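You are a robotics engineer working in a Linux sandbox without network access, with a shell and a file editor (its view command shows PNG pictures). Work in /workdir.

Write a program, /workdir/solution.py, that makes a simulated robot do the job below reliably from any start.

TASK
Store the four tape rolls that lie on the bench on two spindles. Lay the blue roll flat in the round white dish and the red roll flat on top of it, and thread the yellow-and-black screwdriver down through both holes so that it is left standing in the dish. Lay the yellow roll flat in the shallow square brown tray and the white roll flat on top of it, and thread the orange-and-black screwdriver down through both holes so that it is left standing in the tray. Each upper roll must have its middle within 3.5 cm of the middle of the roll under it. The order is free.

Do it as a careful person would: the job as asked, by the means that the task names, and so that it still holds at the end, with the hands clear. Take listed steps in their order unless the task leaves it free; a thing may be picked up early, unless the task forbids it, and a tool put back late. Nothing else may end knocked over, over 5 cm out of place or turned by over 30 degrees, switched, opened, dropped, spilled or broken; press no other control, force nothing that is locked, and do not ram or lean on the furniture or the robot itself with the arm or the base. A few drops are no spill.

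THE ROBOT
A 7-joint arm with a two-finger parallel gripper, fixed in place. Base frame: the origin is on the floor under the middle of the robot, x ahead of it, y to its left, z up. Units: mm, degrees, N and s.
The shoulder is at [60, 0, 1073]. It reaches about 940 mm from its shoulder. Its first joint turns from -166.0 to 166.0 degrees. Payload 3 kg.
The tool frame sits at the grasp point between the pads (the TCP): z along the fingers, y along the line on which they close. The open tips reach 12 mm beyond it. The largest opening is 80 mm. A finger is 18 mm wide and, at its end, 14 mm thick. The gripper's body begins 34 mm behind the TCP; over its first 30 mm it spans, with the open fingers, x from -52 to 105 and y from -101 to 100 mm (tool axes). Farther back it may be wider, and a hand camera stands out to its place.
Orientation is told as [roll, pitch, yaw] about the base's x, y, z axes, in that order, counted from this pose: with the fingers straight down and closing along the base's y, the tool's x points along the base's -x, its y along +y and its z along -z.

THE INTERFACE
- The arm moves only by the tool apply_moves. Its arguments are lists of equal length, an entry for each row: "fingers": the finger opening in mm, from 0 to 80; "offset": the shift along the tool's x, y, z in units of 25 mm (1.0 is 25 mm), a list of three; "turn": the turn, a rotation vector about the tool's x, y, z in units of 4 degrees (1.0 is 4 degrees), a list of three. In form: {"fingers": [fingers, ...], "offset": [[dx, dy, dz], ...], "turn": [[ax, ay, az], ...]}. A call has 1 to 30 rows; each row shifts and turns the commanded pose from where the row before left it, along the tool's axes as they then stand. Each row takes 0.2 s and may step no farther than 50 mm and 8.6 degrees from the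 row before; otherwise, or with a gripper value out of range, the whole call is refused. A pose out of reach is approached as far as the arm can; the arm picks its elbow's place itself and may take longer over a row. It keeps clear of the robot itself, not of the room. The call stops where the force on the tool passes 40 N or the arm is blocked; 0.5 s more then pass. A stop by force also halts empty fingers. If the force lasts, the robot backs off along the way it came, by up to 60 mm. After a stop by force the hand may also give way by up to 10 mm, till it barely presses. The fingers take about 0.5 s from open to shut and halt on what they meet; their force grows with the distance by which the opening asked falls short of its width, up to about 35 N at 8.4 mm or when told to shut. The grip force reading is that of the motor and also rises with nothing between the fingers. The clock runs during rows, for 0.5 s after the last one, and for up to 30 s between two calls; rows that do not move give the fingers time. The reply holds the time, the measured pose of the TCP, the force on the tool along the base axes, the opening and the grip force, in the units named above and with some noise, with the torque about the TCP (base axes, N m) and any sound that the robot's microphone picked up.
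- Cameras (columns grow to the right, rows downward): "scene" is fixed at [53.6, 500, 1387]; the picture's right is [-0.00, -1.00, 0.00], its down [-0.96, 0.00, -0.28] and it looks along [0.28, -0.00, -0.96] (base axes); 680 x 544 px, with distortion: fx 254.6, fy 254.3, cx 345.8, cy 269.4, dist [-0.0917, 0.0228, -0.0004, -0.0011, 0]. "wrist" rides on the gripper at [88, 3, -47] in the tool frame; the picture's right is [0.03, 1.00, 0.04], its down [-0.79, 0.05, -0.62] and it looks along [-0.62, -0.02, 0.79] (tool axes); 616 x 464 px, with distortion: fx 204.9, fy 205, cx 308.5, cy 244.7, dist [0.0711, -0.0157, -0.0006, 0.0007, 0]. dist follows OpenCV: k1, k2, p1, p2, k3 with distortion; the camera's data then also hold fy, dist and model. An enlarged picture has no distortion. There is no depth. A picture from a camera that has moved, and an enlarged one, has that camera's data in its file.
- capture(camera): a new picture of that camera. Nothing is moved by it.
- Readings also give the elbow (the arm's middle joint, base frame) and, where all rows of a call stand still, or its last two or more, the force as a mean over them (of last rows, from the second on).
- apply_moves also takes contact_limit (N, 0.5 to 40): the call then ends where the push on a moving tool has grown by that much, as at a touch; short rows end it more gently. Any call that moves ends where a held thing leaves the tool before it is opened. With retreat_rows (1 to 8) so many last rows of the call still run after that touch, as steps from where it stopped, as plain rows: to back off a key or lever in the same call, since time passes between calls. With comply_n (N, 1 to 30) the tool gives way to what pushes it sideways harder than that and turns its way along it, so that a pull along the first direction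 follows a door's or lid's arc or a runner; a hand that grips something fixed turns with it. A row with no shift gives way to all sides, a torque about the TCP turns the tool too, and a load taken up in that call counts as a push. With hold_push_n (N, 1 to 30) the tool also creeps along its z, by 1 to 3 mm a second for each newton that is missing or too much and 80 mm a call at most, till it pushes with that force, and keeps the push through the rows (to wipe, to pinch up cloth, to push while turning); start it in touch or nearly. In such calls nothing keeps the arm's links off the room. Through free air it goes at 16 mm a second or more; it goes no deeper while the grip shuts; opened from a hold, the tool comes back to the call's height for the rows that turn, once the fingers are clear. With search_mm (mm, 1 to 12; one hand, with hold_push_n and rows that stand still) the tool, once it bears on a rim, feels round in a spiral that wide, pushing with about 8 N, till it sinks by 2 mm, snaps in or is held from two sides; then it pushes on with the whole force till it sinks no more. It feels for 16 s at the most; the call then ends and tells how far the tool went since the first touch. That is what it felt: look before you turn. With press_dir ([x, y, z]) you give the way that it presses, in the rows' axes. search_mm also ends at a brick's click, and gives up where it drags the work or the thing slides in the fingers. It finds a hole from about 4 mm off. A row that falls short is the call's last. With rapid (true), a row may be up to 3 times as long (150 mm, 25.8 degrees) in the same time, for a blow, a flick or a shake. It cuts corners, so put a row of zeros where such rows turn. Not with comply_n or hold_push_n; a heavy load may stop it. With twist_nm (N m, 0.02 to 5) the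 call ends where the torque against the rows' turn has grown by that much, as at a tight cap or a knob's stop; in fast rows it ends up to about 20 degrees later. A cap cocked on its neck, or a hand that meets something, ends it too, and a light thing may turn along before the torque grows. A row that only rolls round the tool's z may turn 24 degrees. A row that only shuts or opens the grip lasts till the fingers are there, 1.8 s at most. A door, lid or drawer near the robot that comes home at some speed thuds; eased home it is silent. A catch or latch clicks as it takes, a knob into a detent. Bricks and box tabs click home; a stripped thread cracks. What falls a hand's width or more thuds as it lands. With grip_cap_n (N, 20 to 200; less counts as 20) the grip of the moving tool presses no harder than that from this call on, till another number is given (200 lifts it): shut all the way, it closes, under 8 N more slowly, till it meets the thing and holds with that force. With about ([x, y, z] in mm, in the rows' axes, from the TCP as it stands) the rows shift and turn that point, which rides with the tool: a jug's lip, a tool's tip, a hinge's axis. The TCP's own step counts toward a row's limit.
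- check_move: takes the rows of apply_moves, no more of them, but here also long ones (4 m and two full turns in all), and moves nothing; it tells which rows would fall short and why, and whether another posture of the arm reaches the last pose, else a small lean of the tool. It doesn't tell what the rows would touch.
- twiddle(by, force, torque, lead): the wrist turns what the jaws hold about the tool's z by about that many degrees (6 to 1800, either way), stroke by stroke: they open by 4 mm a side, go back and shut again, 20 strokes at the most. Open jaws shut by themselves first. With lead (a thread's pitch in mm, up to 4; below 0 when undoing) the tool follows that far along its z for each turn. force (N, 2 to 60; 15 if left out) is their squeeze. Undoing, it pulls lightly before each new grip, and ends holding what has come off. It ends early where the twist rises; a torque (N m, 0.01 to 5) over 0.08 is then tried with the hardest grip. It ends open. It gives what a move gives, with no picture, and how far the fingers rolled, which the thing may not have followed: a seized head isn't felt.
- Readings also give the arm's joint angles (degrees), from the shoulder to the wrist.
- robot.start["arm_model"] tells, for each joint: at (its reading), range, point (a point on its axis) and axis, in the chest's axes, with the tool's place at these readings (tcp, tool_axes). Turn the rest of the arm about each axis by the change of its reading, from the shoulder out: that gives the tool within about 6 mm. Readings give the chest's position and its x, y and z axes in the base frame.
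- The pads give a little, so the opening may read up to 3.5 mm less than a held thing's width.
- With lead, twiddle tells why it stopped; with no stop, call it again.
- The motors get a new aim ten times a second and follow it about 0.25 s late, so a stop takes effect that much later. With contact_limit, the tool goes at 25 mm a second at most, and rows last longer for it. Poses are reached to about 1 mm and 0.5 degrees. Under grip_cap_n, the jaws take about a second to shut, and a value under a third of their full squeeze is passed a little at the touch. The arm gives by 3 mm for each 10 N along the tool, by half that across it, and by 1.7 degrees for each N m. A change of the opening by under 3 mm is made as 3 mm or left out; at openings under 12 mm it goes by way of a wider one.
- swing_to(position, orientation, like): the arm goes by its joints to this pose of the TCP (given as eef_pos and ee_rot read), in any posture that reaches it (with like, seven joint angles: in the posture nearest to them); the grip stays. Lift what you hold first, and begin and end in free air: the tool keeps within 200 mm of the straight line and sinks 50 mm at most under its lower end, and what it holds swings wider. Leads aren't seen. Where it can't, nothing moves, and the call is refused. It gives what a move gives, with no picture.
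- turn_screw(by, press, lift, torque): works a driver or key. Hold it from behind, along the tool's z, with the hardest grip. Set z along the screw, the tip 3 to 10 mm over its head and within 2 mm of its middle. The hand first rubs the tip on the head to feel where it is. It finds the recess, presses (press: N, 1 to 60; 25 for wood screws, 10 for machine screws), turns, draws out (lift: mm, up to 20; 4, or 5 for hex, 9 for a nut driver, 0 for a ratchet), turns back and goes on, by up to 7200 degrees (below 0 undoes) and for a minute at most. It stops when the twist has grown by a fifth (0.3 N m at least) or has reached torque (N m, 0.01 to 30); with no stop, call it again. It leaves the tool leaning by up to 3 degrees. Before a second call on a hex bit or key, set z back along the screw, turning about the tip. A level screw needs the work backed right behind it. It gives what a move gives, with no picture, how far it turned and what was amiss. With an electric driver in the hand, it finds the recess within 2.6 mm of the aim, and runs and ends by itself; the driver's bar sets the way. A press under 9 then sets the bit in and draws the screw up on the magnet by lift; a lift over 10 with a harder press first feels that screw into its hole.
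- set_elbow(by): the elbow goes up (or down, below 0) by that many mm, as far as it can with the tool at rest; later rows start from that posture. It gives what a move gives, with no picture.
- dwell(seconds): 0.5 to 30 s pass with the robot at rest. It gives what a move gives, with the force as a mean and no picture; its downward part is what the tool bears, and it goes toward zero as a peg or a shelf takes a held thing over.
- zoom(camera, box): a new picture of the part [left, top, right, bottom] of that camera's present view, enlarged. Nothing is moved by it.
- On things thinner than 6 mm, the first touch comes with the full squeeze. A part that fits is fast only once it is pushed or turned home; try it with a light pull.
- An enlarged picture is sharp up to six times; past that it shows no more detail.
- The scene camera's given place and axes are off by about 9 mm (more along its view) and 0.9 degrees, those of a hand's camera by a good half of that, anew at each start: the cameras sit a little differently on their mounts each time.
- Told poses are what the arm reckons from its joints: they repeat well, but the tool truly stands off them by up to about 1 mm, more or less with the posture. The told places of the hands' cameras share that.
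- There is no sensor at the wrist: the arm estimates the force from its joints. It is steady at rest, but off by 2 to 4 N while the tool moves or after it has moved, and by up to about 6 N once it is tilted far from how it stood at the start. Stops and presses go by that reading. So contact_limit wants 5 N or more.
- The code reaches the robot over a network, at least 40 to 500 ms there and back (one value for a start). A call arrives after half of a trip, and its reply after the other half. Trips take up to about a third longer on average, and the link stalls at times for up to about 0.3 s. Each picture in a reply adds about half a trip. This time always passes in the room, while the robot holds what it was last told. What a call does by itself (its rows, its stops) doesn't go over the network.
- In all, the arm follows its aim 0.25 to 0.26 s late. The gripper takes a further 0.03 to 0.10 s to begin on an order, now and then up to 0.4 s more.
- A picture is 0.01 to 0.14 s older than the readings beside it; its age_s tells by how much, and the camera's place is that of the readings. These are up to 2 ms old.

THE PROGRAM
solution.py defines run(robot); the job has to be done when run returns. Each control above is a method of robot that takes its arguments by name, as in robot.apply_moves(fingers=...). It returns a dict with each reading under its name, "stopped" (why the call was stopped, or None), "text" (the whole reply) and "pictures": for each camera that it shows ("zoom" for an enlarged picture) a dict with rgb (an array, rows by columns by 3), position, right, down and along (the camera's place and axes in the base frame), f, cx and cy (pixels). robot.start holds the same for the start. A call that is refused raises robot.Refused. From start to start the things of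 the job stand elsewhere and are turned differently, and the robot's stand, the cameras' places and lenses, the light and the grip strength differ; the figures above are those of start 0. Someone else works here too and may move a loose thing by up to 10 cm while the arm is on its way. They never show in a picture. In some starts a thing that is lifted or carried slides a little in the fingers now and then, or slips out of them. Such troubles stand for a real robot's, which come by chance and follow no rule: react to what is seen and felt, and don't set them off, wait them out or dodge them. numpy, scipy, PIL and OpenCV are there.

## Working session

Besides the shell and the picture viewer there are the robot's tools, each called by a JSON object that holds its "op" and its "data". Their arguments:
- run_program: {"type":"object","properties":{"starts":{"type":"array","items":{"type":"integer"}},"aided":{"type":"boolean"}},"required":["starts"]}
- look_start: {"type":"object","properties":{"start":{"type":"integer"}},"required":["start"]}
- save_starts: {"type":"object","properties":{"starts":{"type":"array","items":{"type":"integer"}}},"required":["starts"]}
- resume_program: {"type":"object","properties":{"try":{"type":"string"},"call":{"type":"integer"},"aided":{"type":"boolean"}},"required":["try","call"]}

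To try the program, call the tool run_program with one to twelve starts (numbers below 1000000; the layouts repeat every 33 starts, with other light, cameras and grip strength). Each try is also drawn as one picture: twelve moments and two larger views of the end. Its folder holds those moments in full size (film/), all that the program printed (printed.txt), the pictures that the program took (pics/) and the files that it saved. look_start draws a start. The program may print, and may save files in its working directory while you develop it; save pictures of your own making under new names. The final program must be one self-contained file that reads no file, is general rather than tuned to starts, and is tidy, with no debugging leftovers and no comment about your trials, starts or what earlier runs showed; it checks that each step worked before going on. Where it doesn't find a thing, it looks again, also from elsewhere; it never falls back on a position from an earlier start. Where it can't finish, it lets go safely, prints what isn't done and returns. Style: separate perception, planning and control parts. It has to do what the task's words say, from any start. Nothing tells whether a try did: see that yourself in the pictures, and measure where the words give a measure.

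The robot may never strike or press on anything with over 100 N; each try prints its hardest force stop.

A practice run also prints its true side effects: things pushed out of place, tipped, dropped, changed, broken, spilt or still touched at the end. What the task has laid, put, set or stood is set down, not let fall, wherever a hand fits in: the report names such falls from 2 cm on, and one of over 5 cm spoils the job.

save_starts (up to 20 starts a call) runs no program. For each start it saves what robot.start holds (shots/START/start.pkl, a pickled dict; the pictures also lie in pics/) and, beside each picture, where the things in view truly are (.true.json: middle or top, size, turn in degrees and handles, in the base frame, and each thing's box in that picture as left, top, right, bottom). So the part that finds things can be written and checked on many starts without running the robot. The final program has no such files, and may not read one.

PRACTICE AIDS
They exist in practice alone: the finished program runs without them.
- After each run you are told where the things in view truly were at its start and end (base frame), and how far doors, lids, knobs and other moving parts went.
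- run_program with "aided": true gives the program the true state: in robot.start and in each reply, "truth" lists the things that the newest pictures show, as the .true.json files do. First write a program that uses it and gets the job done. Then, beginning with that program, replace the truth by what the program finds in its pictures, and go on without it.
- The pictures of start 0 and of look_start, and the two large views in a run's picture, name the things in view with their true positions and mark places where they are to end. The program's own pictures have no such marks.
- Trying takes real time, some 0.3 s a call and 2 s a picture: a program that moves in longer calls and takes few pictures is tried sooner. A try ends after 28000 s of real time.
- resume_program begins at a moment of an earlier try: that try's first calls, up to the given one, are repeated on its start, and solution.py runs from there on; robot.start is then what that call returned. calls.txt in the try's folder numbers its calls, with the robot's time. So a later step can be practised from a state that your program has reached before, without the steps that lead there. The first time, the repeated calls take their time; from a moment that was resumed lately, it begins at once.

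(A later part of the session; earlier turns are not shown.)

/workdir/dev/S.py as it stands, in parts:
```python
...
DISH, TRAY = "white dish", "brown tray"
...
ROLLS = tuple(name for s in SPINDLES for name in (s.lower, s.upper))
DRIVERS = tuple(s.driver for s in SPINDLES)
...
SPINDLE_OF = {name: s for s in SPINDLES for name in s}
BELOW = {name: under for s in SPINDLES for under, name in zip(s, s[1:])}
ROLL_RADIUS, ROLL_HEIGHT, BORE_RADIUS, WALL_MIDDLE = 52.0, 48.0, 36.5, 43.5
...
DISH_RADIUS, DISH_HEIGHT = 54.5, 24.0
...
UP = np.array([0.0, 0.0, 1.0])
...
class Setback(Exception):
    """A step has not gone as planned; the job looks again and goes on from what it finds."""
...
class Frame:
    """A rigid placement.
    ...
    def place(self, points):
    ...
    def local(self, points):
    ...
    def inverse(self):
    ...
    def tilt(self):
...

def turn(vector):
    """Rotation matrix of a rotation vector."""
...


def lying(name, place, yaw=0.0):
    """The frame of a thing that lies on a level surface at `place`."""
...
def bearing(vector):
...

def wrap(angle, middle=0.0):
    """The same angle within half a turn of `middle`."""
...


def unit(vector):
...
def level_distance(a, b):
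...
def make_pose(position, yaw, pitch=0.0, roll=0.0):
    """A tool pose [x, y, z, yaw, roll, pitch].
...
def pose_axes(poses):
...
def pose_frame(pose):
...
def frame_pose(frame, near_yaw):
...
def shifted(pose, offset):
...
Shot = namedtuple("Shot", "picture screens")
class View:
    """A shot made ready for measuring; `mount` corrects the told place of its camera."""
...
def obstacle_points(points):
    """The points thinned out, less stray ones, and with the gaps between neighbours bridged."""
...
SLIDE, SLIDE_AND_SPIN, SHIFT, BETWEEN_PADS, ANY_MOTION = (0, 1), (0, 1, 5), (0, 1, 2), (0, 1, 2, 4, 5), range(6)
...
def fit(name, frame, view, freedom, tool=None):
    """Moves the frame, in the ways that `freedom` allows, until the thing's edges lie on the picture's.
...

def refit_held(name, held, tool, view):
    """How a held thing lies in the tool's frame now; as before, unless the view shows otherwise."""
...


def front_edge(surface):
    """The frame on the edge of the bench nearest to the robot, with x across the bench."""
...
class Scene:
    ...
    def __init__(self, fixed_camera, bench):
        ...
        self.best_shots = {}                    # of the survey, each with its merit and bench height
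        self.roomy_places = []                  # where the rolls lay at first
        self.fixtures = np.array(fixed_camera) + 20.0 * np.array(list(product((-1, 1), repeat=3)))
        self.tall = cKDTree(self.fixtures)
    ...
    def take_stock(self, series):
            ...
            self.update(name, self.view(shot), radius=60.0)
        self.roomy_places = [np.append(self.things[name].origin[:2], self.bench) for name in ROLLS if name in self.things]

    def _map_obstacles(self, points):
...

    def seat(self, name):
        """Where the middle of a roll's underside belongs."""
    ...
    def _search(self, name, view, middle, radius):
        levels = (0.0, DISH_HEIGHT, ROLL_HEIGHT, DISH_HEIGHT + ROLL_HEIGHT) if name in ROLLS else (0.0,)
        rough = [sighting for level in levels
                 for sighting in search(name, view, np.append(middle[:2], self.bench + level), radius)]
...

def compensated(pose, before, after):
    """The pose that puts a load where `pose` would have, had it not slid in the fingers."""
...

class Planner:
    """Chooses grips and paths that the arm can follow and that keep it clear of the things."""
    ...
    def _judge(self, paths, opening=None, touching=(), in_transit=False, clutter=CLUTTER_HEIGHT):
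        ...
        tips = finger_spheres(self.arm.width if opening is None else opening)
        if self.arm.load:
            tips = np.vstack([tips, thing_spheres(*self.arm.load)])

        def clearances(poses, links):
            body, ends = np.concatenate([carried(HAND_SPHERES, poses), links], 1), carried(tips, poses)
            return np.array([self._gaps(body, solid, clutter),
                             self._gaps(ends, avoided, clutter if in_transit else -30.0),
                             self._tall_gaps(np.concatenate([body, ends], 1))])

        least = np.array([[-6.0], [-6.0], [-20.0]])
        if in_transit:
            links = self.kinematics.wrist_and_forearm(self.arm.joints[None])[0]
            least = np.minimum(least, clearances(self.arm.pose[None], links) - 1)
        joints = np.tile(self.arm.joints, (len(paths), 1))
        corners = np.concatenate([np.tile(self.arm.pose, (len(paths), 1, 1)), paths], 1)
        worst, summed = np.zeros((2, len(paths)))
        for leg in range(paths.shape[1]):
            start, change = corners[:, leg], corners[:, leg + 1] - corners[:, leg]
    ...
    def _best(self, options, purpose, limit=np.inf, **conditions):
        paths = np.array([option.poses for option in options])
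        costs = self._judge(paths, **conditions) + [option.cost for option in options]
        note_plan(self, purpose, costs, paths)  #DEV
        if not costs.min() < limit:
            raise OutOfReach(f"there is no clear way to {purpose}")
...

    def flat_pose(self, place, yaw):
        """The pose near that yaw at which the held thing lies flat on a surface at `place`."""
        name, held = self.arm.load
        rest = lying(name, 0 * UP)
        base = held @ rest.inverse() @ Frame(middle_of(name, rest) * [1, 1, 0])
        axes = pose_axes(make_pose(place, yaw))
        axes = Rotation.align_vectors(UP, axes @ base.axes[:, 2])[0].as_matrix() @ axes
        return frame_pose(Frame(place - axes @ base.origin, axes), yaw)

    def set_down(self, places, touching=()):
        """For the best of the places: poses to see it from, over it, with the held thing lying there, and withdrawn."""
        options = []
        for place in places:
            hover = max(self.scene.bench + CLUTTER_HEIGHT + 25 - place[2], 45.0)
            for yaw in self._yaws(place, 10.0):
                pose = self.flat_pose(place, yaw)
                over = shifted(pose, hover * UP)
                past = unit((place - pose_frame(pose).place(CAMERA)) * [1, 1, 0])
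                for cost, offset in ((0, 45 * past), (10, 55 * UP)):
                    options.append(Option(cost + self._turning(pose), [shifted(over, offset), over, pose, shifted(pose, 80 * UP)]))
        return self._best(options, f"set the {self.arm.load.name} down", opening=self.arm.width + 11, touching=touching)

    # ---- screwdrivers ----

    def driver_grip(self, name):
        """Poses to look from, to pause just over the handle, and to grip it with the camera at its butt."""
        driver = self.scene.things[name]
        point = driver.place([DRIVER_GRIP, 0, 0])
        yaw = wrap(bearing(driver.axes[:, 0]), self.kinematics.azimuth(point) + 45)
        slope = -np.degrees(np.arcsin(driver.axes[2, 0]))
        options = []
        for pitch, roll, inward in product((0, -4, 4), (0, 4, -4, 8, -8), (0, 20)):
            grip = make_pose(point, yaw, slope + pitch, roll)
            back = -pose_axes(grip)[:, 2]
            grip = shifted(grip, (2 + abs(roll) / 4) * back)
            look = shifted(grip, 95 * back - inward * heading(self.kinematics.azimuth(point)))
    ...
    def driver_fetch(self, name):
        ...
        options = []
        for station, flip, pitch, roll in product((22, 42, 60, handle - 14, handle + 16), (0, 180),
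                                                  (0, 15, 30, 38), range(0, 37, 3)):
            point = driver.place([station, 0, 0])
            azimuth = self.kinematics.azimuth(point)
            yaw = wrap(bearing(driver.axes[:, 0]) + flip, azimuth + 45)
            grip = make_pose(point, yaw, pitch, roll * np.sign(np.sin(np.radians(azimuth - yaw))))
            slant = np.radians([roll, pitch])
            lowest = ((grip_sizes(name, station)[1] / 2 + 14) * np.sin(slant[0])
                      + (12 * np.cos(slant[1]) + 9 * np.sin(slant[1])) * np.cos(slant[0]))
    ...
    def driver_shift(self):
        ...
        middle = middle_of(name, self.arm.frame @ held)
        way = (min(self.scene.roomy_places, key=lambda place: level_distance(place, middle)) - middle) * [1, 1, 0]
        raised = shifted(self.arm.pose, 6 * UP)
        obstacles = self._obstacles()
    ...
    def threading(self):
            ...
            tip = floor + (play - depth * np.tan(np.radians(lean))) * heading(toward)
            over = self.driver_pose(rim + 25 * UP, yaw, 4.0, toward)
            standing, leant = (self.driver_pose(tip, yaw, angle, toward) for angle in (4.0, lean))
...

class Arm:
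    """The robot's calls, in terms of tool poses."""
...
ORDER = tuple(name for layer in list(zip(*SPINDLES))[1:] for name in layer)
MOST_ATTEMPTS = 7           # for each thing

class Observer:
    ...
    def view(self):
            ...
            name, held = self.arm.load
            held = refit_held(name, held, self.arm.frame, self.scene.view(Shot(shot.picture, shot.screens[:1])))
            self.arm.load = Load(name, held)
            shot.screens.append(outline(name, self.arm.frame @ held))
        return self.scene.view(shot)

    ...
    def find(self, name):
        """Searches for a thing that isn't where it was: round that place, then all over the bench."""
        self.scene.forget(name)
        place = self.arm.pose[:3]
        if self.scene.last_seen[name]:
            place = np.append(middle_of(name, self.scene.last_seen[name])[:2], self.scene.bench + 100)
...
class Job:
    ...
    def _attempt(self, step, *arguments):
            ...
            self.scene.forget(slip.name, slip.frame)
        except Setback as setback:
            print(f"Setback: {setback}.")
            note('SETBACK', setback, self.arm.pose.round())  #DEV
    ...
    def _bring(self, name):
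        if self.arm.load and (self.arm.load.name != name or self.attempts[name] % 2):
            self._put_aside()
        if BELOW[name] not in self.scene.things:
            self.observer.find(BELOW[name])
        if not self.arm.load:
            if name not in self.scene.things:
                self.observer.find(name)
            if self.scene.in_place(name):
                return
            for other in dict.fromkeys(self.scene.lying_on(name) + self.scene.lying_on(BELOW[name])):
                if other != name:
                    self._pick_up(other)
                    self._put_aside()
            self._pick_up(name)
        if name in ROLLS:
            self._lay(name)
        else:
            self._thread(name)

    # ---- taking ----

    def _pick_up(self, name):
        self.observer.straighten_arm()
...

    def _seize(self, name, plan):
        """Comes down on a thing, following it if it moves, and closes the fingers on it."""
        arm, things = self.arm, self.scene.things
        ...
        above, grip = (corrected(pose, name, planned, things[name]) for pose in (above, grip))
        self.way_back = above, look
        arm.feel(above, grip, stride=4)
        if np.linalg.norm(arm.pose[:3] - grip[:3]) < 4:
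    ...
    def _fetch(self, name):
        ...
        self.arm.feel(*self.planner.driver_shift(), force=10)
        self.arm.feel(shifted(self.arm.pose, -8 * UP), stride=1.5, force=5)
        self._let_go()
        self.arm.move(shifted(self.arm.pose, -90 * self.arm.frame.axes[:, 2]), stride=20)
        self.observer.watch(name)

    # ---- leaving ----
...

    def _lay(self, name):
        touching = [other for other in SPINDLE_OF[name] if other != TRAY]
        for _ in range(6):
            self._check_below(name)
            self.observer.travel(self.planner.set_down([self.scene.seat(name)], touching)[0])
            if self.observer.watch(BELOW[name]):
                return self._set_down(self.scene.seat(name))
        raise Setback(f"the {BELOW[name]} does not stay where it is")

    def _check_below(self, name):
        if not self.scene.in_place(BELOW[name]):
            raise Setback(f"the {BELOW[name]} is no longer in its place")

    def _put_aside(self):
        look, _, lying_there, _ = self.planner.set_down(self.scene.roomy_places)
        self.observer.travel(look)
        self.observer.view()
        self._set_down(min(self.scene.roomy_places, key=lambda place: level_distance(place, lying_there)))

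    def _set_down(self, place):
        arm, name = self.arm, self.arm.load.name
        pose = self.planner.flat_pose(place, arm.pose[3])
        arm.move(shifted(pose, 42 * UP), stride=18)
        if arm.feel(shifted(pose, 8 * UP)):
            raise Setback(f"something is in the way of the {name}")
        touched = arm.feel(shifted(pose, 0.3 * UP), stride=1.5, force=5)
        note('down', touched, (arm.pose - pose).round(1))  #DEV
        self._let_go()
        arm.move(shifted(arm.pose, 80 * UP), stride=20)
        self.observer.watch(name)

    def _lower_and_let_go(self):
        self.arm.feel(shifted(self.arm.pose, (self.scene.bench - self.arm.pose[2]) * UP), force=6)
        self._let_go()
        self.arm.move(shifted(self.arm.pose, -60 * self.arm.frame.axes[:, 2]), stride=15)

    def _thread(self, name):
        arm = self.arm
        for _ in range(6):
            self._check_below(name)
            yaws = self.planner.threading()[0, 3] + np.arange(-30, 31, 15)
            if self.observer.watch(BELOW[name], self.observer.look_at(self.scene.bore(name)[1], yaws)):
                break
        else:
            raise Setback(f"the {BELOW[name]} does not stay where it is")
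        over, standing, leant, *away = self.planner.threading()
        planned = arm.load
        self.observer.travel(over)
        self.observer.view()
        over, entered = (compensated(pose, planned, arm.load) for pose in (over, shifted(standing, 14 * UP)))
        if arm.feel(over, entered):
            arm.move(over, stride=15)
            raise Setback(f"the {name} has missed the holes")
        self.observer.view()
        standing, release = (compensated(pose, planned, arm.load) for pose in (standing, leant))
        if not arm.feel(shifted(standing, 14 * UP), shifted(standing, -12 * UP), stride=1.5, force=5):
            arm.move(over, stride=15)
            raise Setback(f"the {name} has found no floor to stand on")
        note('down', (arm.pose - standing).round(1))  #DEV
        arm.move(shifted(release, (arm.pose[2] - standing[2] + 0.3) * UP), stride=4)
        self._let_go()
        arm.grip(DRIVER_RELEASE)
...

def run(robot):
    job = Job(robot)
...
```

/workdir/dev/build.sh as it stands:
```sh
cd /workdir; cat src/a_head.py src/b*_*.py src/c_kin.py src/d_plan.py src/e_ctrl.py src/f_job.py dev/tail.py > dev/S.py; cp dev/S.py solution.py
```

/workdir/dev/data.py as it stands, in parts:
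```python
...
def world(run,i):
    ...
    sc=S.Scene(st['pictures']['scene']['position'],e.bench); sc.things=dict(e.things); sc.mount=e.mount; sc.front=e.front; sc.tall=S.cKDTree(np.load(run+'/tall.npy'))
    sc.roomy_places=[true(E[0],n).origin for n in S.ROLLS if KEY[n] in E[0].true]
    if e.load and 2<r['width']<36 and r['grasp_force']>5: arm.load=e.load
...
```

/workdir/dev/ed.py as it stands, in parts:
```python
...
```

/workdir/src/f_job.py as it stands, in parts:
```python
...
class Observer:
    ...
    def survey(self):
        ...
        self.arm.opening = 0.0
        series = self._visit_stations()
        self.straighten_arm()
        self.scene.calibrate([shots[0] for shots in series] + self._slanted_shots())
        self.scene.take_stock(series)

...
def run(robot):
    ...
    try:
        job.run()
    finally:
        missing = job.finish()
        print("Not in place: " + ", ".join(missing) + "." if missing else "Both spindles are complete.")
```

View /workdir/view/s.png

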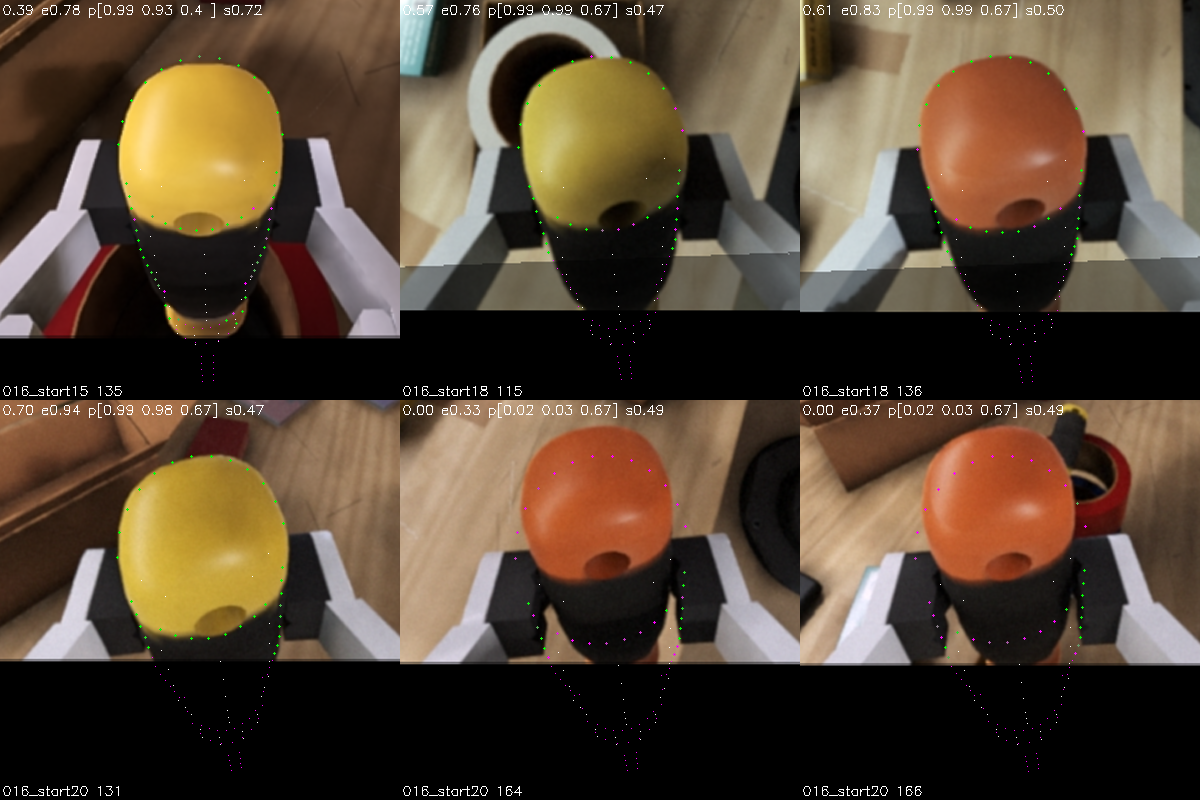

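```bash
cd /workdir; cat dev/flaps.py | head -40; python3 - <<'E'
import pickle,numpy as np
L=pickle.load(open('/workdir/runs/016_start19/log.pkl','rb')); last={}
for i,(n,kw,r) in enumerate(L):
    for x in r.get('truth',[]):
        if 'flap' in x['name']:
            s=str({k:v for k,v in x.items() if k not in('box','name','boxes')})
            if last.get(x['name'])!=s: print(i,x['name'],s[:200]); last[x['name']]=s
E
grep -E "^(8[5-9]|9[0-9]) " runs/016_start19/dev.txt | grep plan | cut -c1-120
```

```text
import pickle,json,glob,numpy as np
def flaps(run=None,s=None):
    d={}
    if s is not None:
        for f in glob.glob(f'/workdir/shots/{s%33}/pics/*.true.json'): d.update({x['name']:x for x in json.load(open(f))['things']})
    if run: d.update({x['name']:x for n,k,r in pickle.load(open(run+'/log.pkl','rb'))[::-1] for x in r.get('truth',[])})
    out=[]
    for k,x in d.items():
        if 'flap' in k:
            p=np.array(x['pivot']);a=np.array(x['axis']);u=np.array(x['handles'][0])-p;u*=83/np.linalg.norm(u);h=130 if('front' in k or 'back' in k) else 83
            out.append(np.array([p-a*h,p+a*h,p+a*h+u,p-a*h+u]))
    return out
51 order carton front flap {'centre': [841.0, 542.0, 976.0], 'handles': [[824.0, 547.0, 999.0]], 'moves': 'turns', 'axis': [-0.31, -0.95, 0.0], 'pivot': [864.0, 534.0, 943.0], 'now': 126.4, 'shut_open': [0.0, 170.0]}
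51 order carton right flap {'centre': [892.0, 347.0, 951.0], 'handles': [[883.0, 321.0, 960.0]], 'moves': 'turns', 'axis': [0.95, -0.31, 0.0], 'pivot': [904.0, 384.0, 939.0], 'now': 162.5, 'shut_open': [0.0, 170.0]}
98 order carton front flap {'centre': [843.0, 551.0, 976.0], 'handles': [[827.0, 557.0, 999.0]], 'moves': 'turns', 'axis': [-0.32, -0.95, 0.0], 'pivot': [866.0, 543.0, 943.0], 'now': 126.7, 'shut_open': [0.0, 170.0]}
98 order carton right flap {'centre': [892.0, 354.0, 946.0], 'handles': [[883.0, 327.0, 951.0]], 'moves': 'turns', 'axis': [0.95, -0.32, 0.0], 'pivot': [905.0, 393.0, 939.0], 'now': 170.0, 'shut_open': [0.0, 170.0]}
89  plan grip the white roll cost 1011 ok 9/230 [777. 302. 852. -75.   0.  24.] cpu 41
89  plan travel cost 361 ok 59/81 [ 520.  378. 1004.  -75.    0.   24.] cpu 42
97  plan set the white roll down cost 11 ok 65/68 [435. 477. 983. -70.   0.  24.] cpu 43
97  plan travel cost 509 ok 64/81 [559. 195. 948. -70.   0.  24.] cpu 44
```

{"op": "save_starts", "data": {"starts": [52,85]}}

```text
shots/52: start.pkl, pics/000_scene.true.json, pics/000_wrist.true.json
shots/85: start.pkl, pics/000_scene.true.json, pics/000_wrist.true.json
```

```bash
cd /workdir && python3 - <<'E'
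import json,pickle,numpy as np
for s in(19,52,85):
    t=json.load(open(f'shots/{s}/pics/000_scene.true.json'))['things']; st=pickle.load(open(f'shots/{s}/start.pkl','rb'))
    print(s,[(*map(int,x.get('centre',x.get('top'))),int(x.get('yaw',0))) for x in t][:6],st['eef_pos'])
import cv2
cv2.imwrite('view/s.png',np.hstack([cv2.imread(f'shots/{s}/pics/000_scene.png')[:330,250:] for s in(19,52,85)]))
L=pickle.load(open('/workdir/runs/016_start19/log.pkl','rb'))
for i in range(88,100):
    n,kw,r=L[i]
    if 'eef_pos' in r: print(i,kw['tag'][-24:],np.round(r['eef_pos']),np.round(r['ee_rot']),r['wrist_force'])
E
```

```text
19 [(664, 207, 841, 8), (596, 384, 829, 6), (720, 52, 841, -23), (299, 694, 832, -136), (596, 384, 825, 6), (375, 601, 841, 121)] [48.1, 445.1, 1093.0]
52 [(664, 208, 837, 8), (596, 384, 825, 6), (720, 52, 837, -23), (299, 694, 829, -136), (596, 384, 821, 6), (375, 601, 837, 121)] [499.6, 5.8, 1115.0]
85 [(664, 208, 853, 8), (596, 384, 841, 6), (720, 52, 853, -23), (299, 694, 845, -136), (596, 384, 837, 6), (375, 601, 853, 121)] [399.4, 369.5, 1118.3]
88 _lay/_set_down/_call [ 567.  416. 1004.] [   0.   -0. -140.] [-0.3, 1.2, 0.4]
90 _pick_up/_seize/_call [ 532.  388. 1004.] [ 0. 18. -2.] [0.9, 0.5, 1.3]
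91 _pick_up/_seize/_call [782. 284. 929.] [ -0.  24. -75.] [3.3, 0.0, 1.2]
93 _pick_up/_seize/_call [778. 302. 888.] [  0.  24. -75.] [2.7, 1.2, 0.8]
95 ick_up/_seize/feel/_call [777. 302. 851.] [  0.  24. -75.] [2.9, -0.2, 1.3]
96 ick_up/_seize/grip/_call [777. 302. 851.] [  0.  24. -75.] [3.0, -0.2, 1.6]
97 _pick_up/feel/_call [782. 283. 928.] [  0.  24. -75.] [2.1, 0.9, -2.6]
98 _lay/_call [472. 452. 951.] [ -0.  24. -70.] [1.8, -0.2, -0.6]
```

View /workdir/view/s.png

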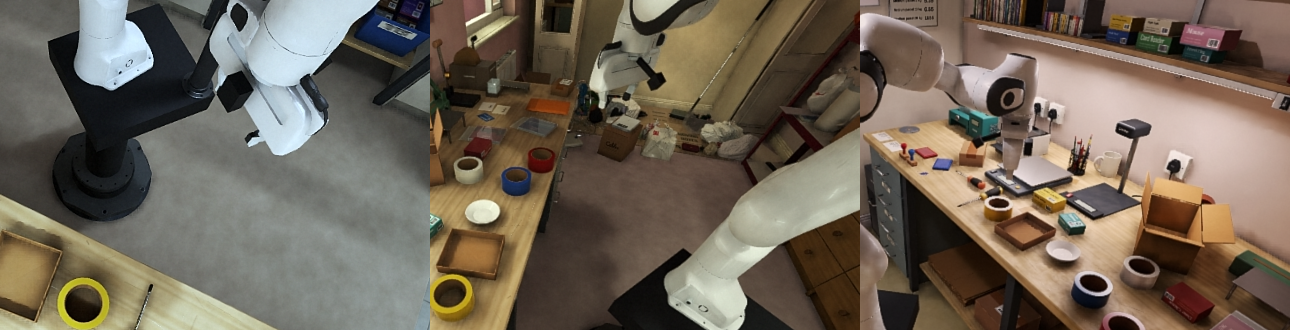

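```bash
cd /workdir && cat > dev/t_slid.py <<'E'
import sys,re; sys.path.insert(0,'dev')
from data import *
for run in sorted(r for a in sys.argv[1:] for r in glob.glob('runs/'+a+'*')):
    o=run[5:]; first={}; last=-9
    for e in load(run):
        if not e.load or e.load.name not in S.DRIVERS: first={}; continue
        n=e.load.name; held=first.setdefault(n,e.load.frame); sh=shot(e); v=S.View(sh._replace(screens=sh.screens[:1]),e.final_mount)
        s=S.rate(n,S.fit(n,e.tool@held,v,S.SHIFT,e.tool),v,True); d=(e.tool.inverse()@s.frame).origin-held.origin
        ray=S.unit(held.place([15,0,0])-e.tool.local(v.camera.origin))
        o+=' |%.2f %.1f/%.1f'%(s.score,np.cross(ray,d)[1],d@ray)
    print(o[:130])
E
python3 dev/t_slid.py 011 012 015 016
```

```text
011_start0 |0.40 0.9/-1.1 |0.47 0.6/-2.5
012_start1 |0.44 1.3/-1.6 |0.43 0.5/-0.3
012_start2 |0.59 1.7/-1.9 |0.57 0.5/-1.7
012_start3 |0.58 0.8/-2.3 |0.62 0.9/-3.0
012_start4 |0.67 0.7/-2.0
012_start5 |0.41 0.7/-3.2
012_start6 |0.54 0.4/0.0
012_start7 |0.61 0.9/-1.3 |0.63 0.0/-1.5
012_start8
015_start10 |0.58 -0.3/-3.9 |0.38 -0.4/-4.3 |0.47 -0.6/-4.1 |0.50 -0.1/-3.2 |0.61 0.0/-4.1 |0.68 0.2/-3.6
015_start11 |0.39 -1.5/0.3 |0.26 -0.4/-0.6 |0.24 -0.8/-0.8 |0.67 0.4/0.2 |0.60 0.7/0.4 |0.54 0.4/0.2
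015_start4 |0.48 -0.2/-0.7 |0.52 0.3/-2.5 |0.55 0.1/-1.6 |0.04 5.1/3.3 |0.47 6.7/3.8 |0.45 7.2/4.4
015_start5 |0.66 -0.5/-1.8 |0.51 -0.7/-2.0 |0.56 -0.9/-1.9 |0.61 0.4/-0.7 |0.54 0.7/-1.5 |0.47 0.2/-1.0
015_start6 |0.54 0.6/-1.4 |0.40 0.3/-1.7 |0.32 -0.0/-1.6 |0.61 0.5/-1.6 |0.57 0.1/-1.9 |0.55 0.4/-2.4
015_start7 |0.59 0.5/-0.0 |0.27 -0.9/-1.8 |0.29 -0.5/-1.8 |0.61 -0.9/-0.8 |0.60 -0.4/-2.3 |0.49 -0.6/-1.7
015_start8 |0.64 -0.3/-1.8 |0.61 0.0/-2.2 |0.64 0.2/-2.4 |0.61 0.4/-1.5 |0.59 -0.6/-1.5 |0.51 -0.1/-1.6
015_start9 |0.47 0.2/-0.4 |0.49 0.1/-1.0 |0.52 0.1/-1.3 |0.38 0.6/-0.6 |0.62 -0.1/-1.0 |0.58 0.4/-1.2
016_start12 |0.51 0.8/-0.7 |0.55 0.7/-0.9 |0.53 0.6/-1.4 |0.58 0.2/-0.8 |0.54 -0.2/-2.1 |0.60 0.1/-1.5
016_start13 |0.45 -1.1/-2.2 |0.29 -1.5/-2.4 |0.27 -1.2/-2.8 |0.46 -0.1/-1.6 |0.62 1.0/-1.4 |0.45 0.9/-1.8
016_start14 |0.58 -1.0/-2.3 |0.35 -0.9/-1.9 |0.59 -0.7/-2.3 |0.46 0.1/-2.0 |0.55 -0.4/-2.5 |0.57 -0.1/-2.6
016_start15 |0.42 -0.8/-1.4 |0.36 -1.1/-1.4 |0.33 -0.9/-1.7 |0.68 -0.1/-0.3 |0.68 0.0/-0.6 |0.69 0.2/-0.8 |0.66 0.2/-1.5 |0.65 0.0
016_start16 |0.74 1.5/-3.2 |0.64 0.2/-1.7 |0.66 0.3/-1.9 |0.68 -0.1/-1.4 |0.67 -0.3/-1.4 |0.62 -0.1/-2.2
016_start17 |0.61 -0.2/-0.2 |0.58 -0.4/-0.6 |0.59 -0.1/-0.4 |0.66 -0.2/-1.1 |0.63 0.2/-1.6 |0.63 0.1/-1.7
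016_start18 |0.55 0.3/-1.0 |0.63 -0.2/-1.1 |0.63 0.2/-1.4 |0.61 0.3/-0.3 |0.62 0.4/-0.9 |0.62 0.0/-1.3 |0.52 0.3/-0.9 |0.53 0.5/-1
016_start19 |0.62 -0.1/0.3 |0.46 -0.1/0.6 |0.51 -0.4/0.4 |0.69 -0.7/-1.5 |0.58 0.6/-1.8 |0.51 0.4/-2.3
016_start20 |0.63 0.6/-2.2 |0.68 0.2/-1.6 |0.62 0.5/-1.3 |0.22 5.3/-3.3 |0.02 -6.7/14.5 |0.30 6.3/-1.4
016_start21 |0.73 0.6/-2.0 |0.64 0.1/-1.2 |0.58 -0.6/-1.7 |0.69 0.5/-2.5 |0.63 0.2/-1.4 |0.62 0.3/-2.2
```

```bash
cd /workdir && cat > /tmp/a.py <<'E'
import sys; sys.path.insert(0,'/workdir/dev')
from data import *
T=[]
for run,I in(('016_start15',(144,148,150,210,212,214)),('016_start20',(142,144,146,149,151,153))):
    for e in load('runs/'+run):
        if e.i in I:
            n=S.DRIVERS[0]; T.append(tile(n,true(e,n),view(e),run[4:]+' %d'%e.i,size=260))
tiles(T,6)
E
python3 /tmp/a.py;  grep -E "^(14[4-9]|150) " runs/016_start15/dev.txt | cut -c1-150 | head -20
```

```text
144  again red roll 0.0 1.0 12.4 best 0.41 0.76
144  seen red roll 0.41 0.76 [566. 427. 873.] err [-2.5 -8.4  9.9] tilt 23.2/24
145  again red roll 0.43 0.76 0.4 best 0.45 0.76
145  seen red roll 0.45 0.76 [566. 429. 872.] err [-2.5 -7.5  8.9] tilt 22.5/24
145 STEP red roll 2
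145  plan grip the yellow screwdriver cost 749 ok 26/30 [ 653.  335. 1000.  110.   -8.   74.] cpu 53
145  plan travel cost 41 ok 50/81 [ 549.  296. 1138.   10.    0.  -15.] cpu 54
148  again yellow screwdriver 0.0 1.0 7.7 best None
148  seen yellow screwdriver NONE
148  plan get a view cost 22 ok 24/36 [ 598.  336. 1076.    5.    0.  -15.] cpu 54
148  plan travel cost 37 ok 44/81 [ 570.  384. 1076.  110.   -8.   74.] cpu 54
150  seen yellow screwdriver 0.44 0.70 [525. 547. 919.] err [  7.8  21.5 -28.9] tip [10.2 -1.8  2.1]
150  plan grip the yellow screwdriver cost inf ok 0/30 [538. 517. 903. -68.   0.  29.] cpu 54
150  plan reach the yellow screwdriver cost inf ok 0/520 [532. 529. 908. -68.   0.   0.] cpu 55
150 SETBACK there is no clear way to reach the yellow screwdriver [ 598.  336. 1076.    5.   -0.  -15.]
```

View /workdir/view/s.png

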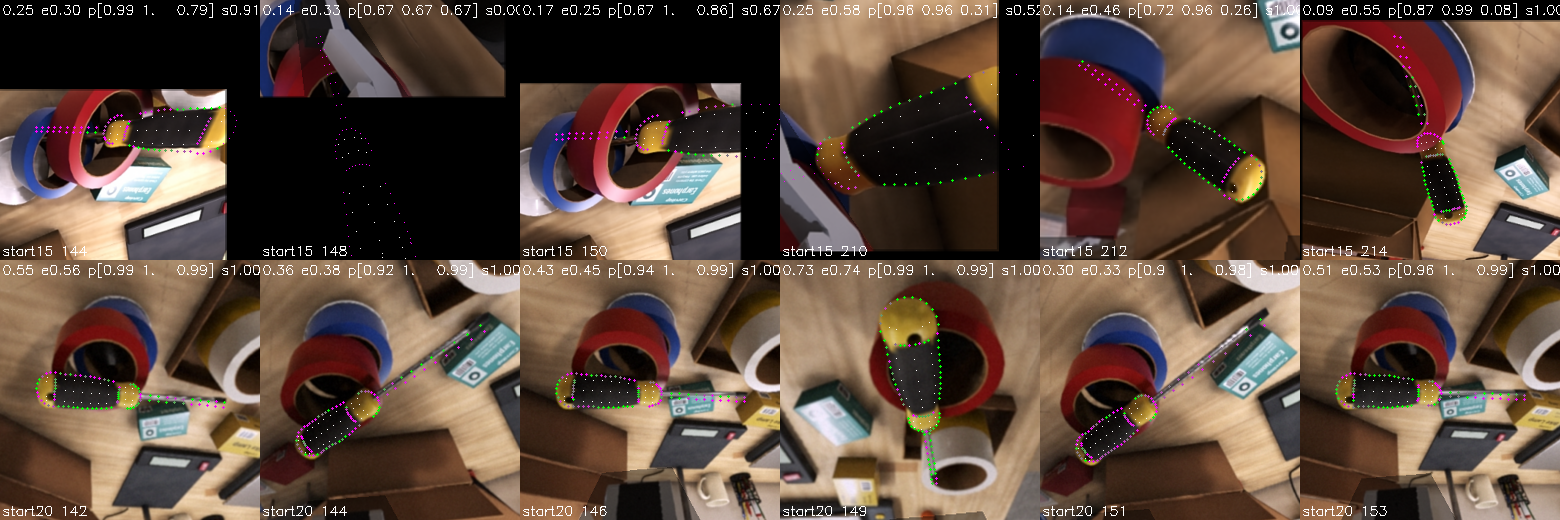

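```bash
cd /workdir && cat > /tmp/a.py <<'E'
import sys,time; sys.path.insert(0,'/workdir/dev')
from data import *
T=[]
for run,I in(('016_start15',(144,150,210,212,214,216,218)),('016_start20',(142,144,146,149,151,153,155,193))):
    for e in load('runs/'+run):
        if e.i in I:
            n=S.DRIVERS[0]; t=true(e,n); v=view(e); m=S.middle_of(n,t); t0=time.time()
            rough=[s for l in(0,30,60,90,120) for s in S.search(n,v,np.append(m[:2],e.bench+l),130.)]
            o='%s %d true slope %.0f:'%(run,e.i,-np.degrees(np.arcsin(t.axes[2,0])))
            for tl in((0,),(0,20,40,-20)):
                c=[]
                for s in sorted(rough,key=S.merit)[-3:]:
                    for a in tl:
                        f=s.frame@S.Frame([55,0,0],S.turn([0,a,0]))@S.Frame([-55,0,0])
                        c.append(S.rate(n,S.fit(n,f,v,S.ANY_MOTION),v))
                b=max(c,key=S.merit); f=b.frame
                o+=' | %.2f %.2f slope %.0f err %s'%(b.score,b.seen,-np.degrees(np.arcsin(f.axes[2,0])),(f.place([45,0,0])-t.place([45,0,0])).round())
            print(o,'%.1fs'%(time.time()-t0))
E
python3 /tmp/a.py
```

```text
016_start15 144 true slope 42: | 0.61 0.91 slope 32 err [ 1.  8. -7.] | 0.62 0.91 slope 33 err [ 1.  7. -7.] 0.7s
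016_start15 150 true slope 42: | 0.44 0.69 slope 31 err [  6.  16. -20.] | 0.44 0.69 slope 31 err [  6.  16. -20.] 0.7s
016_start15 210 true slope 41: | 0.18 0.50 slope 6 err [ 2. -3. -4.] | 0.18 0.50 slope 6 err [ 2. -3. -4.] 0.5s
016_start15 212 true slope 41: | 0.20 0.99 slope -18 err [ 10. -13. -15.] | 0.20 0.99 slope -18 err [ 10. -13. -15.] 0.6sTraceback (most recent call last):
  File "/tmp/a.py", line 16, in <module>
    b=max(c,key=S.merit); f=b.frame
ValueError: max() iterable argument is empty
```

```bash
cd /workdir && sed -i 's/for tl in((0,),(0,20,40,-20)):/for tl in((0,),(0,20,40,-20)) if rough else ():/' /tmp/a.py; python3 /tmp/a.py | tail -11
```

```text
016_start15 214 true slope 41: 0.3s
016_start15 216 true slope 41: | 0.18 0.62 slope 22 err [  1. -29.  42.] | 0.42 0.53 slope 14 err [ -1.   5. -29.] 0.6s
016_start15 218 true slope 41: 0.3s
016_start20 142 true slope -1: | 0.62 1.00 slope 3 err [-0.  1.  1.] | 0.62 1.00 slope 3 err [-0.  1.  1.] 0.6s
016_start20 144 true slope -1: | 0.60 1.00 slope 4 err [-6.  1.  5.] | 0.60 1.00 slope 4 err [-6.  1.  5.] 0.6s
016_start20 146 true slope -1: | 0.54 1.00 slope -5 err [-7. -6.  9.] | 0.54 1.00 slope -5 err [-7. -6.  9.] 0.7s
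016_start20 149 true slope -1: | 0.76 1.00 slope 1 err [ 0.  0. -1.] | 0.76 1.00 slope 1 err [ 0.  0. -1.] 0.7s
016_start20 151 true slope -1: | 0.60 1.00 slope 3 err [-5.  1.  6.] | 0.60 1.00 slope 3 err [-5.  1.  6.] 0.6s
016_start20 153 true slope -1: | 0.64 1.00 slope -1 err [-0. -2.  3.] | 0.64 1.00 slope -1 err [-0. -2.  3.] 0.7s
016_start20 155 true slope -1: | 0.75 1.00 slope 1 err [ 0. -0. -0.] | 0.75 1.00 slope 1 err [ 0. -0. -0.] 0.6s
016_start20 193 true slope -1: | 0.74 1.00 slope 1 err [-0.  0. -1.] | 0.74 1.00 slope 1 err [-0.  0. -1.] 0.6s
```

```bash
cd /workdir && python3 - <<'E'
import sys,re; sys.path.insert(0,'dev')
from ed import sub
def between(path,a,b,new):
    s=open(path).read(); i=s.index(a); j=s.index(b,i); open(path,'w').write(s[:i]+new+s[j:])
P='src/b4_scene.py'
between(P,'def refit_held','def front_edge','''def refit_held_roll(name, held, tool, view):
    """How a held roll lies in the tool's frame now; as before, unless the view shows otherwise."""
    guesses = (tool @ Frame(sunk * UP, turn([0, tipped, 0])) @ held
               for sunk, tipped in product((0, 6, 12, 19, -6), (0, -7, 7, -14, 14, -22, 22)))
    kept, *slid = (rate(name, fit(name, guess, view, BETWEEN_PADS, tool), view, held=True) for guess in guesses)
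    best = max(slid, key=merit)
    if merit(best) < merit(kept) + 0.15:
        best = kept
    note_held(name, tool, held, best)  #DEV
    return tool.inverse() @ best.frame if best.score > 0.3 else held


def driver_has_slid(name, held, tool, view):
    """Only the butt of a held screwdriver is in view: it tells that it has slid, but not how."""
    sighting = rate(name, fit(name, tool @ held, view, SHIFT, tool), view, held=True)
    butt = tool.place(held.origin)
    sunk = np.cross(unit(butt - view.camera.origin), sighting.frame.origin - butt) @ tool.axes[:, 1]
    note(' butt', name, round(sighting.score, 2), round(sunk, 1))  #DEV
    return sighting.score < 0.12 or abs(sunk) > 3.3


''')
sub(P,'''        self.roomy_places = []                  # where the rolls lay at first
''','''        self.berths = {ROLLS: [], DRIVERS: []}  # where such things lay on the bench, so that there is room for one
''')
sub(P,'''        self.roomy_places = [np.append(self.things[name].origin[:2], self.bench) for name in ROLLS if name in self.things]
''','')
sub(P,'''    def seat(self, name):''','''    def take(self, name):
        """Notes that the thing is in the hand now."""
        if self.on_bench(name):
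            self.berths[kind_of(name)].append(self.things[name])
        self.forget(name)

    def on_bench(self, name):
        frame = self.things[name]
        return frame.tilt() < 12 and frame.origin[2] < lying(name, self.bench * UP).origin[2] + 12

    def seat(self, name):''')
sub(P,'''        levels = (0.0, DISH_HEIGHT, ROLL_HEIGHT, DISH_HEIGHT + ROLL_HEIGHT) if name in ROLLS else (0.0,)
''','''        levels = range(0, 73, 24) if name in ROLLS else range(0, 121, 30) if name in DRIVERS else [0]
''')
sub('src/a_head.py','''def turn(vector):''','''def kind_of(name):
    return ROLLS if name in ROLLS else DRIVERS


def turn(vector):''')
sub('src/a_head.py','''def wrap(angle''','''def dip(direction):
    """How far a unit vector points under the horizon."""
    return float(np.degrees(np.arcsin(np.clip(-direction[2], -1, 1))))


def wrap(angle''')
P='src/d_plan.py'
between(P,'def compensated','class Planner','')
sub(P,'''        paths = np.array([option.poses for option in options])
        costs = self._judge(paths, **conditions) + [option.cost for option in options]
        note_plan(self, purpose, costs, paths)  #DEV
        if not costs.min() < limit:''','''        paths = np.array([option.poses for option in options])
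        costs = self._judge(paths, **conditions) + [option.cost for option in options] if options else [np.inf]
        if options: note_plan(self, purpose, costs, paths)  #DEV
        if not min(costs) < limit:''')
between(P,'    def flat_pose','    # ---- screwdrivers','''    def flat_pose(self, place, yaw):
        """The pose near that yaw at which the held thing lies at the frame `place`, a roll turned any way."""
        name, held = self.arm.load
        if name in ROLLS:
            axes = pose_axes(make_pose(place.origin, yaw)) @ held.axes
            place = Frame(place.origin, Rotation.align_vectors(UP, axes[:, 2])[0].as_matrix() @ axes)
        return frame_pose(place @ held.inverse(), yaw)

    def laying(self):
        """The pose from which to see the held roll's seat, such that it can be laid there and left."""
        name = self.arm.load.name
        seat = self.scene.seat(name)
        hover = max(self.scene.bench + CLUTTER_HEIGHT + 25 - seat[2], 45.0)
        options = []
        for yaw in self._yaws(seat, 10.0):
            pose = self.flat_pose(Frame(seat), yaw)
            over, left = shifted(pose, hover * UP), shifted(pose, 80 * UP)
            past = unit((seat - pose_frame(pose).place(CAMERA)) * [1, 1, 0])
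            for cost, offset in ((0, 45 * past), (10, 55 * UP)):
                options.append(Option(cost + self._turning(pose), [shifted(over, offset), over, pose, left]))
        touching = [other for other in SPINDLE_OF[name] if other != TRAY]
        return self._best(options, f"lay the {name}", opening=ROLL_RELEASE, touching=touching)[0]

    def putting_aside(self):
        """Poses over a free berth, and with the held thing lying there."""
        name = self.arm.load.name
        options = []
        for berth in self.scene.berths[kind_of(name)]:
            for yaw in self._yaws(berth.origin, 15.0 if name in ROLLS else 150.0):
                pose = self.flat_pose(berth, yaw)
                over = shifted(pose, np.clip(self.arm.pose[2] - pose[2], 80, 180) * UP)
                options.append(Option(self._turning(pose) + level_distance(pose, self.arm.pose) / 5, [over, pose]))
        return self._best(options, f"put the {name} aside", opening=self.arm.width + 11, clutter=25.0)

''')
sub(P,'''        slope = -np.degrees(np.arcsin(driver.axes[2, 0]))
''','')
sub(P,'make_pose(point, yaw, slope + pitch, roll)','make_pose(point, yaw, dip(driver.axes[:, 0]) + pitch, roll)')
sub(P,'''            grip = make_pose(point, yaw, pitch, roll * np.sign(np.sin(np.radians(azimuth - yaw))))
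            slant = np.radians([roll, pitch])
''','''            grip = make_pose(point, yaw, dip(way * driver.axes[:, 0]) + pitch, roll * np.sign(wrap(azimuth - yaw)))
            slant = np.radians(np.abs(grip[4:]))
''')
sub(P,'''for station, flip, pitch, roll in product((22, 42, 60, handle - 14, handle + 16), (0, 180),
                                                  (0, 15''','''for station, way, pitch, roll in product((22, 42, 60, handle - 14, handle + 16), (1, -1),
                                                 (0, 15''')
sub(P,'yaw = wrap(bearing(driver.axes[:, 0]) + flip, azimuth + 45)','yaw = wrap(bearing(way * driver.axes[:, 0]), azimuth + 45)')
sub(P,'''        way = (min(self.scene.roomy_places, key=lambda place: level_distance(place, middle)) - middle) * [1, 1, 0]
''','''        way = min(((berth.origin - middle) * [1, 1, 0] for berth in self.scene.berths[ROLLS]), key=np.linalg.norm)
''')
P='src/e_ctrl.py'
sub(P,'''class Arm:''','''class Slid(Exception):
    """The held thing no longer lies in the fingers as it must."""


class Arm:''')
P='src/f_job.py'
sub(P,'MOST_ATTEMPTS = 7           #','MOST_ATTEMPTS = 10          #')
sub(P,'''            held = refit_held(name, held, self.arm.frame, self.scene.view(Shot(shot.picture, shot.screens[:1])))
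            self.arm.load = Load(name, held)
            shot.screens.append(outline(name, self.arm.frame @ held))
''','''            between_fingers = self.scene.view(Shot(shot.picture, shot.screens[:1]))
            if name in ROLLS:
                self.arm.load = Load(name, refit_held_roll(name, held, self.arm.frame, between_fingers))
            elif driver_has_slid(name, held, self.arm.frame, between_fingers):
                raise Slid(f"the {name} has slid in the fingers")
            shot.screens.append(outline(name, self.arm.frame @ self.arm.load.frame))
''')
sub(P,'''        except Setback as setback:
            print(f"Setback: {setback}.")''','''        except Slid as slide:
            print(f"Setback: {slide}.")
            note('SLIP', slide)  #DEV
        except Setback as setback:
            print(f"Setback: {setback}.")''')
sub(P,'''        if self.arm.load and (self.arm.load.name != name or self.attempts[name] % 2):
            self._put_aside()
        if BELOW[name] not in self.scene.things:
            self.observer.find(BELOW[name])
        if not self.arm.load:
            if name not in self.scene.things:
                self.observer.find(name)
            if self.scene.in_place(name):
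                return
            for other in dict.fromkeys(self.scene.lying_on(name) + self.scene.lying_on(BELOW[name])):
                if other != name:
                    self._pick_up(other)
                    self._put_aside()
            self._pick_up(name)
        if name in ROLLS:
            self._lay(name)
        else:
            self._thread(name)
''','''        if self.arm.load:
            self._put_aside()
        for needed in (BELOW[name], name):
            if needed not in self.scene.things:
                self.observer.find(needed)
        if self.scene.in_place(name):
            return
        for other in dict.fromkeys(self.scene.lying_on(name) + self.scene.lying_on(BELOW[name])):
            if other != name:
                self._clear_away(other)
        if name in ROLLS:
            self._pick_up(name, self.planner.roll_grip)
            self._lay(name)
        else:
            self._pick_up_driver(name)
            self._thread(name)
''')
between(P,'    def _pick_up(self','    def _seize','''    def _pick_up(self, name, plan):
        self.observer.straighten_arm()
        way_out = self._seize(name, plan)
        axis = (self.arm.frame @ self.arm.load.frame).axes[:, 0]
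        if name in DRIVERS and dip(axis) > 35:
            way_out = [shifted(self.arm.pose, -140 * axis)]
        if self.arm.feel(*way_out, force=12):
            raise Setback(f"the {name} has caught on something")

    def _pick_up_driver(self, name):
        if not self.scene.on_bench(name) and self.scene.berths[DRIVERS]:
            self._clear_away(name)
        try:
            self._pick_up(name, self.planner.driver_grip)
        except OutOfReach:
            self._fetch(name)
            self._pick_up(name, self.planner.driver_grip)

    def _clear_away(self, name):
        self._pick_up(name, self.planner.roll_grip if name in ROLLS else self.planner.driver_fetch)
        self._put_aside()

''')
sub(P,'''and closes the fingers on it."""''','''and closes the fingers on it; returns the way back."""''')
sub(P,'''        self.way_back = above, look
''','')
sub(P,'''                self.scene.forget(name)
                return
''','''                self.scene.take(name)
                return above, look
''')
between(P,'    def _lay(self','    def _lower_and_let_go','''    def _lay(self, name):
        self.observer.view()
        for _ in range(6):
            self._check_below(name)
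            self.observer.travel(self.planner.laying())
            if self.observer.watch(BELOW[name]):
                break
        else:
            raise Setback(f"the {BELOW[name]} does not stay where it is")
        arm = self.arm
        pose = self.planner.flat_pose(Frame(self.scene.seat(name)), arm.pose[3])
        arm.move(shifted(pose, 42 * UP), stride=18)
        if arm.feel(shifted(pose, 8 * UP)):
            raise Setback(f"something is in the way of the {name}")
        self._set_down(pose)

    def _check_below(self, name):
        if not self.scene.in_place(BELOW[name]):
            raise Setback(f"the {BELOW[name]} is no longer in its place")

    def _put_aside(self):
        over, lying_there = self.planner.putting_aside()
        self.observer.travel(over)
        touched = self.arm.feel(shifted(lying_there, 18 * UP))
        self._set_down(self.arm.pose if touched else lying_there)

    def _set_down(self, pose):
        """Goes the last few millimetres, lets go, withdraws and sees how the thing lies."""
        arm, name = self.arm, self.arm.load.name
        touched = arm.feel(shifted(pose, 0.3 * UP), stride=1.5, force=5)
        note('down', touched, (arm.pose - pose).round(1))  #DEV
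        self._let_go()
        arm.move(shifted(arm.pose, 80 * (UP if name in ROLLS else -arm.frame.axes[:, 2])), stride=20)
        self.observer.watch(name)

''')
sub(P,'''        self.arm.feel(shifted(self.arm.pose, -8 * UP), stride=1.5, force=5)
        self._let_go()
        self.arm.move(shifted(self.arm.pose, -90 * self.arm.frame.axes[:, 2]), stride=20)
        self.observer.watch(name)
''','''        self._set_down(shifted(self.arm.pose, -8 * UP))
''')
between(P,'    def _thread','def run(robot)','''    def _thread(self, name):
        self.observer.view()
        for _ in range(6):
            self._check_below(name)
            yaws = self.planner.threading()[0, 3] + np.arange(-30, 31, 15)
            if self.observer.watch(BELOW[name], self.observer.look_at(self.scene.bore(name)[1], yaws)):
                break
        else:
            raise Setback(f"the {BELOW[name]} does not stay where it is")
        arm = self.arm
        over, standing, leant, *away = self.planner.threading()
        self.observer.travel(over)
        self.observer.view()
        if arm.feel(shifted(standing, 14 * UP)) or not arm.feel(shifted(standing, -10 * UP), stride=1.5, force=5):
            arm.move(over, stride=15)
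            raise Setback(f"the {name} has missed the floor under the holes")
        note('down', (arm.pose - standing).round(1))  #DEV
        arm.move(shifted(leant, (arm.pose[2] - standing[2] + 0.3) * UP), stride=4)
        self._let_go()
        arm.grip(DRIVER_RELEASE)
        arm.move(*away, stride=15)
        self._inspect(SPINDLE_OF[name])


''')
sub('src/d_plan.py','self.driver_pose(rim + 25 * UP','self.driver_pose(rim + 32 * UP')
sub('dev/data.py',"sc.roomy_places=[true(E[0],n).origin for n in S.ROLLS if KEY[n] in E[0].true]","sc.berths={k:[true(E[0],n) for n in k if KEY[n] in E[0].true] for k in(S.ROLLS,S.DRIVERS)}")
E
cat >> dev/ed.py <<'E'
def between(path,a,b,new):
    s=open(path).read(); i=s.index(a); j=s.index(b,i); open(path,'w').write(s[:i]+new+s[j:])
E
sh dev/build.sh; python3 -m pyflakes dev/S.py 2>&1 | head; python3 - <<'E'
import sys; sys.path.insert(0,'/workdir/dev')
from data import *
print(S.obstacle_points(np.zeros((0,3))).shape)
p,e=world('/workdir/runs/016_start20',162); print(p.putting_aside().round())
p,e=world('/workdir/runs/016_start20',163); print(p.putting_aside().round())
p,e=world('/workdir/runs/016_start19',97); print(p.putting_aside().round(), p.laying().round())
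S.OUT=None
for run in('016_start20','015_start4','016_start13','015_start10','016_start16'):
  o=[]
  for e in load('/workdir/runs/'+run):
    if e.load and e.load.name in S.DRIVERS:
        sh=shot(e); S.note=lambda *a:o.append(a[-1]); S.driver_has_slid(*e.load,e.tool,S.View(sh._replace(screens=sh.screens[:1]),e.final_mount))
  print(run,*o)
E
```

```text
python3.13: No module named pyflakes
(0, 3)
 plan put the orange screwdriver aside cost 62 ok 3/6 [242. 772. 834. 148.   0.   2.] cpu 1
[[242. 772. 930. 148.   0.   2.]
 [242. 772. 834. 148.   0.   2.]]
 plan put the orange screwdriver aside cost 106 ok 1/6 [269. 677. 834. 228.   0.   2.] cpu 1
[[ 269.  677. 1014.  228.    0.    2.]
 [ 269.  677.  834.  228.    0.    2.]]
 plan put the white roll aside cost 78 ok 70/92 [ 622.  219.  851. -105.    0.   24.] cpu 1
 plan lay the white roll cost 11 ok 65/68 [435. 477. 983. -70.   0.  24.] cpu 1
[[ 622.  219.  931. -105.    0.   24.]
 [ 622.  219.  851. -105.    0.   24.]] [471. 451. 948. -70.   0.  24.]
016_start20 0.9 0.5 0.4 5.7 -8.6 0.1
015_start4 -0.2 0.6 0.3 4.7 -0.4 -0.2
016_start13 -0.8 -1.2 -0.8 0.1 1.1 1.1
015_start10 0.2 0.1 -0.1 0.4 0.5 0.6
016_start16 1.9 0.4 0.6 0.1 -0.1 0.1
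```

```bash
cd /workdir && python3 - <<'E'
import sys,re; sys.path.insert(0,'dev')
from ed import sub,between
P='src/f_job.py'
sub(P,'''        series = self._visit_stations()
''','''        series = self._visit_stations()
        if not self.scene.things:
            raise Setback("none of the things is to be seen")
''')
sub(P,'''    try:
        job.run()
    finally:
        missing = job.finish()
        print("Not in place: " + ", ".join(missing) + "." if missing else "Both spindles are complete.")''','''    try:
        job.run()
    except Exception as error:      # whatever it is, the hand is still to be emptied and taken clear
        print(f"The job cannot go on: {error}.")
        note(traceback.format_exc())  #DEV
    missing = job.finish()
    print("Not in place: " + ", ".join(missing) + "." if missing else "Both spindles are complete.")''')
E
sh dev/build.sh
```

```text
(no output)
```

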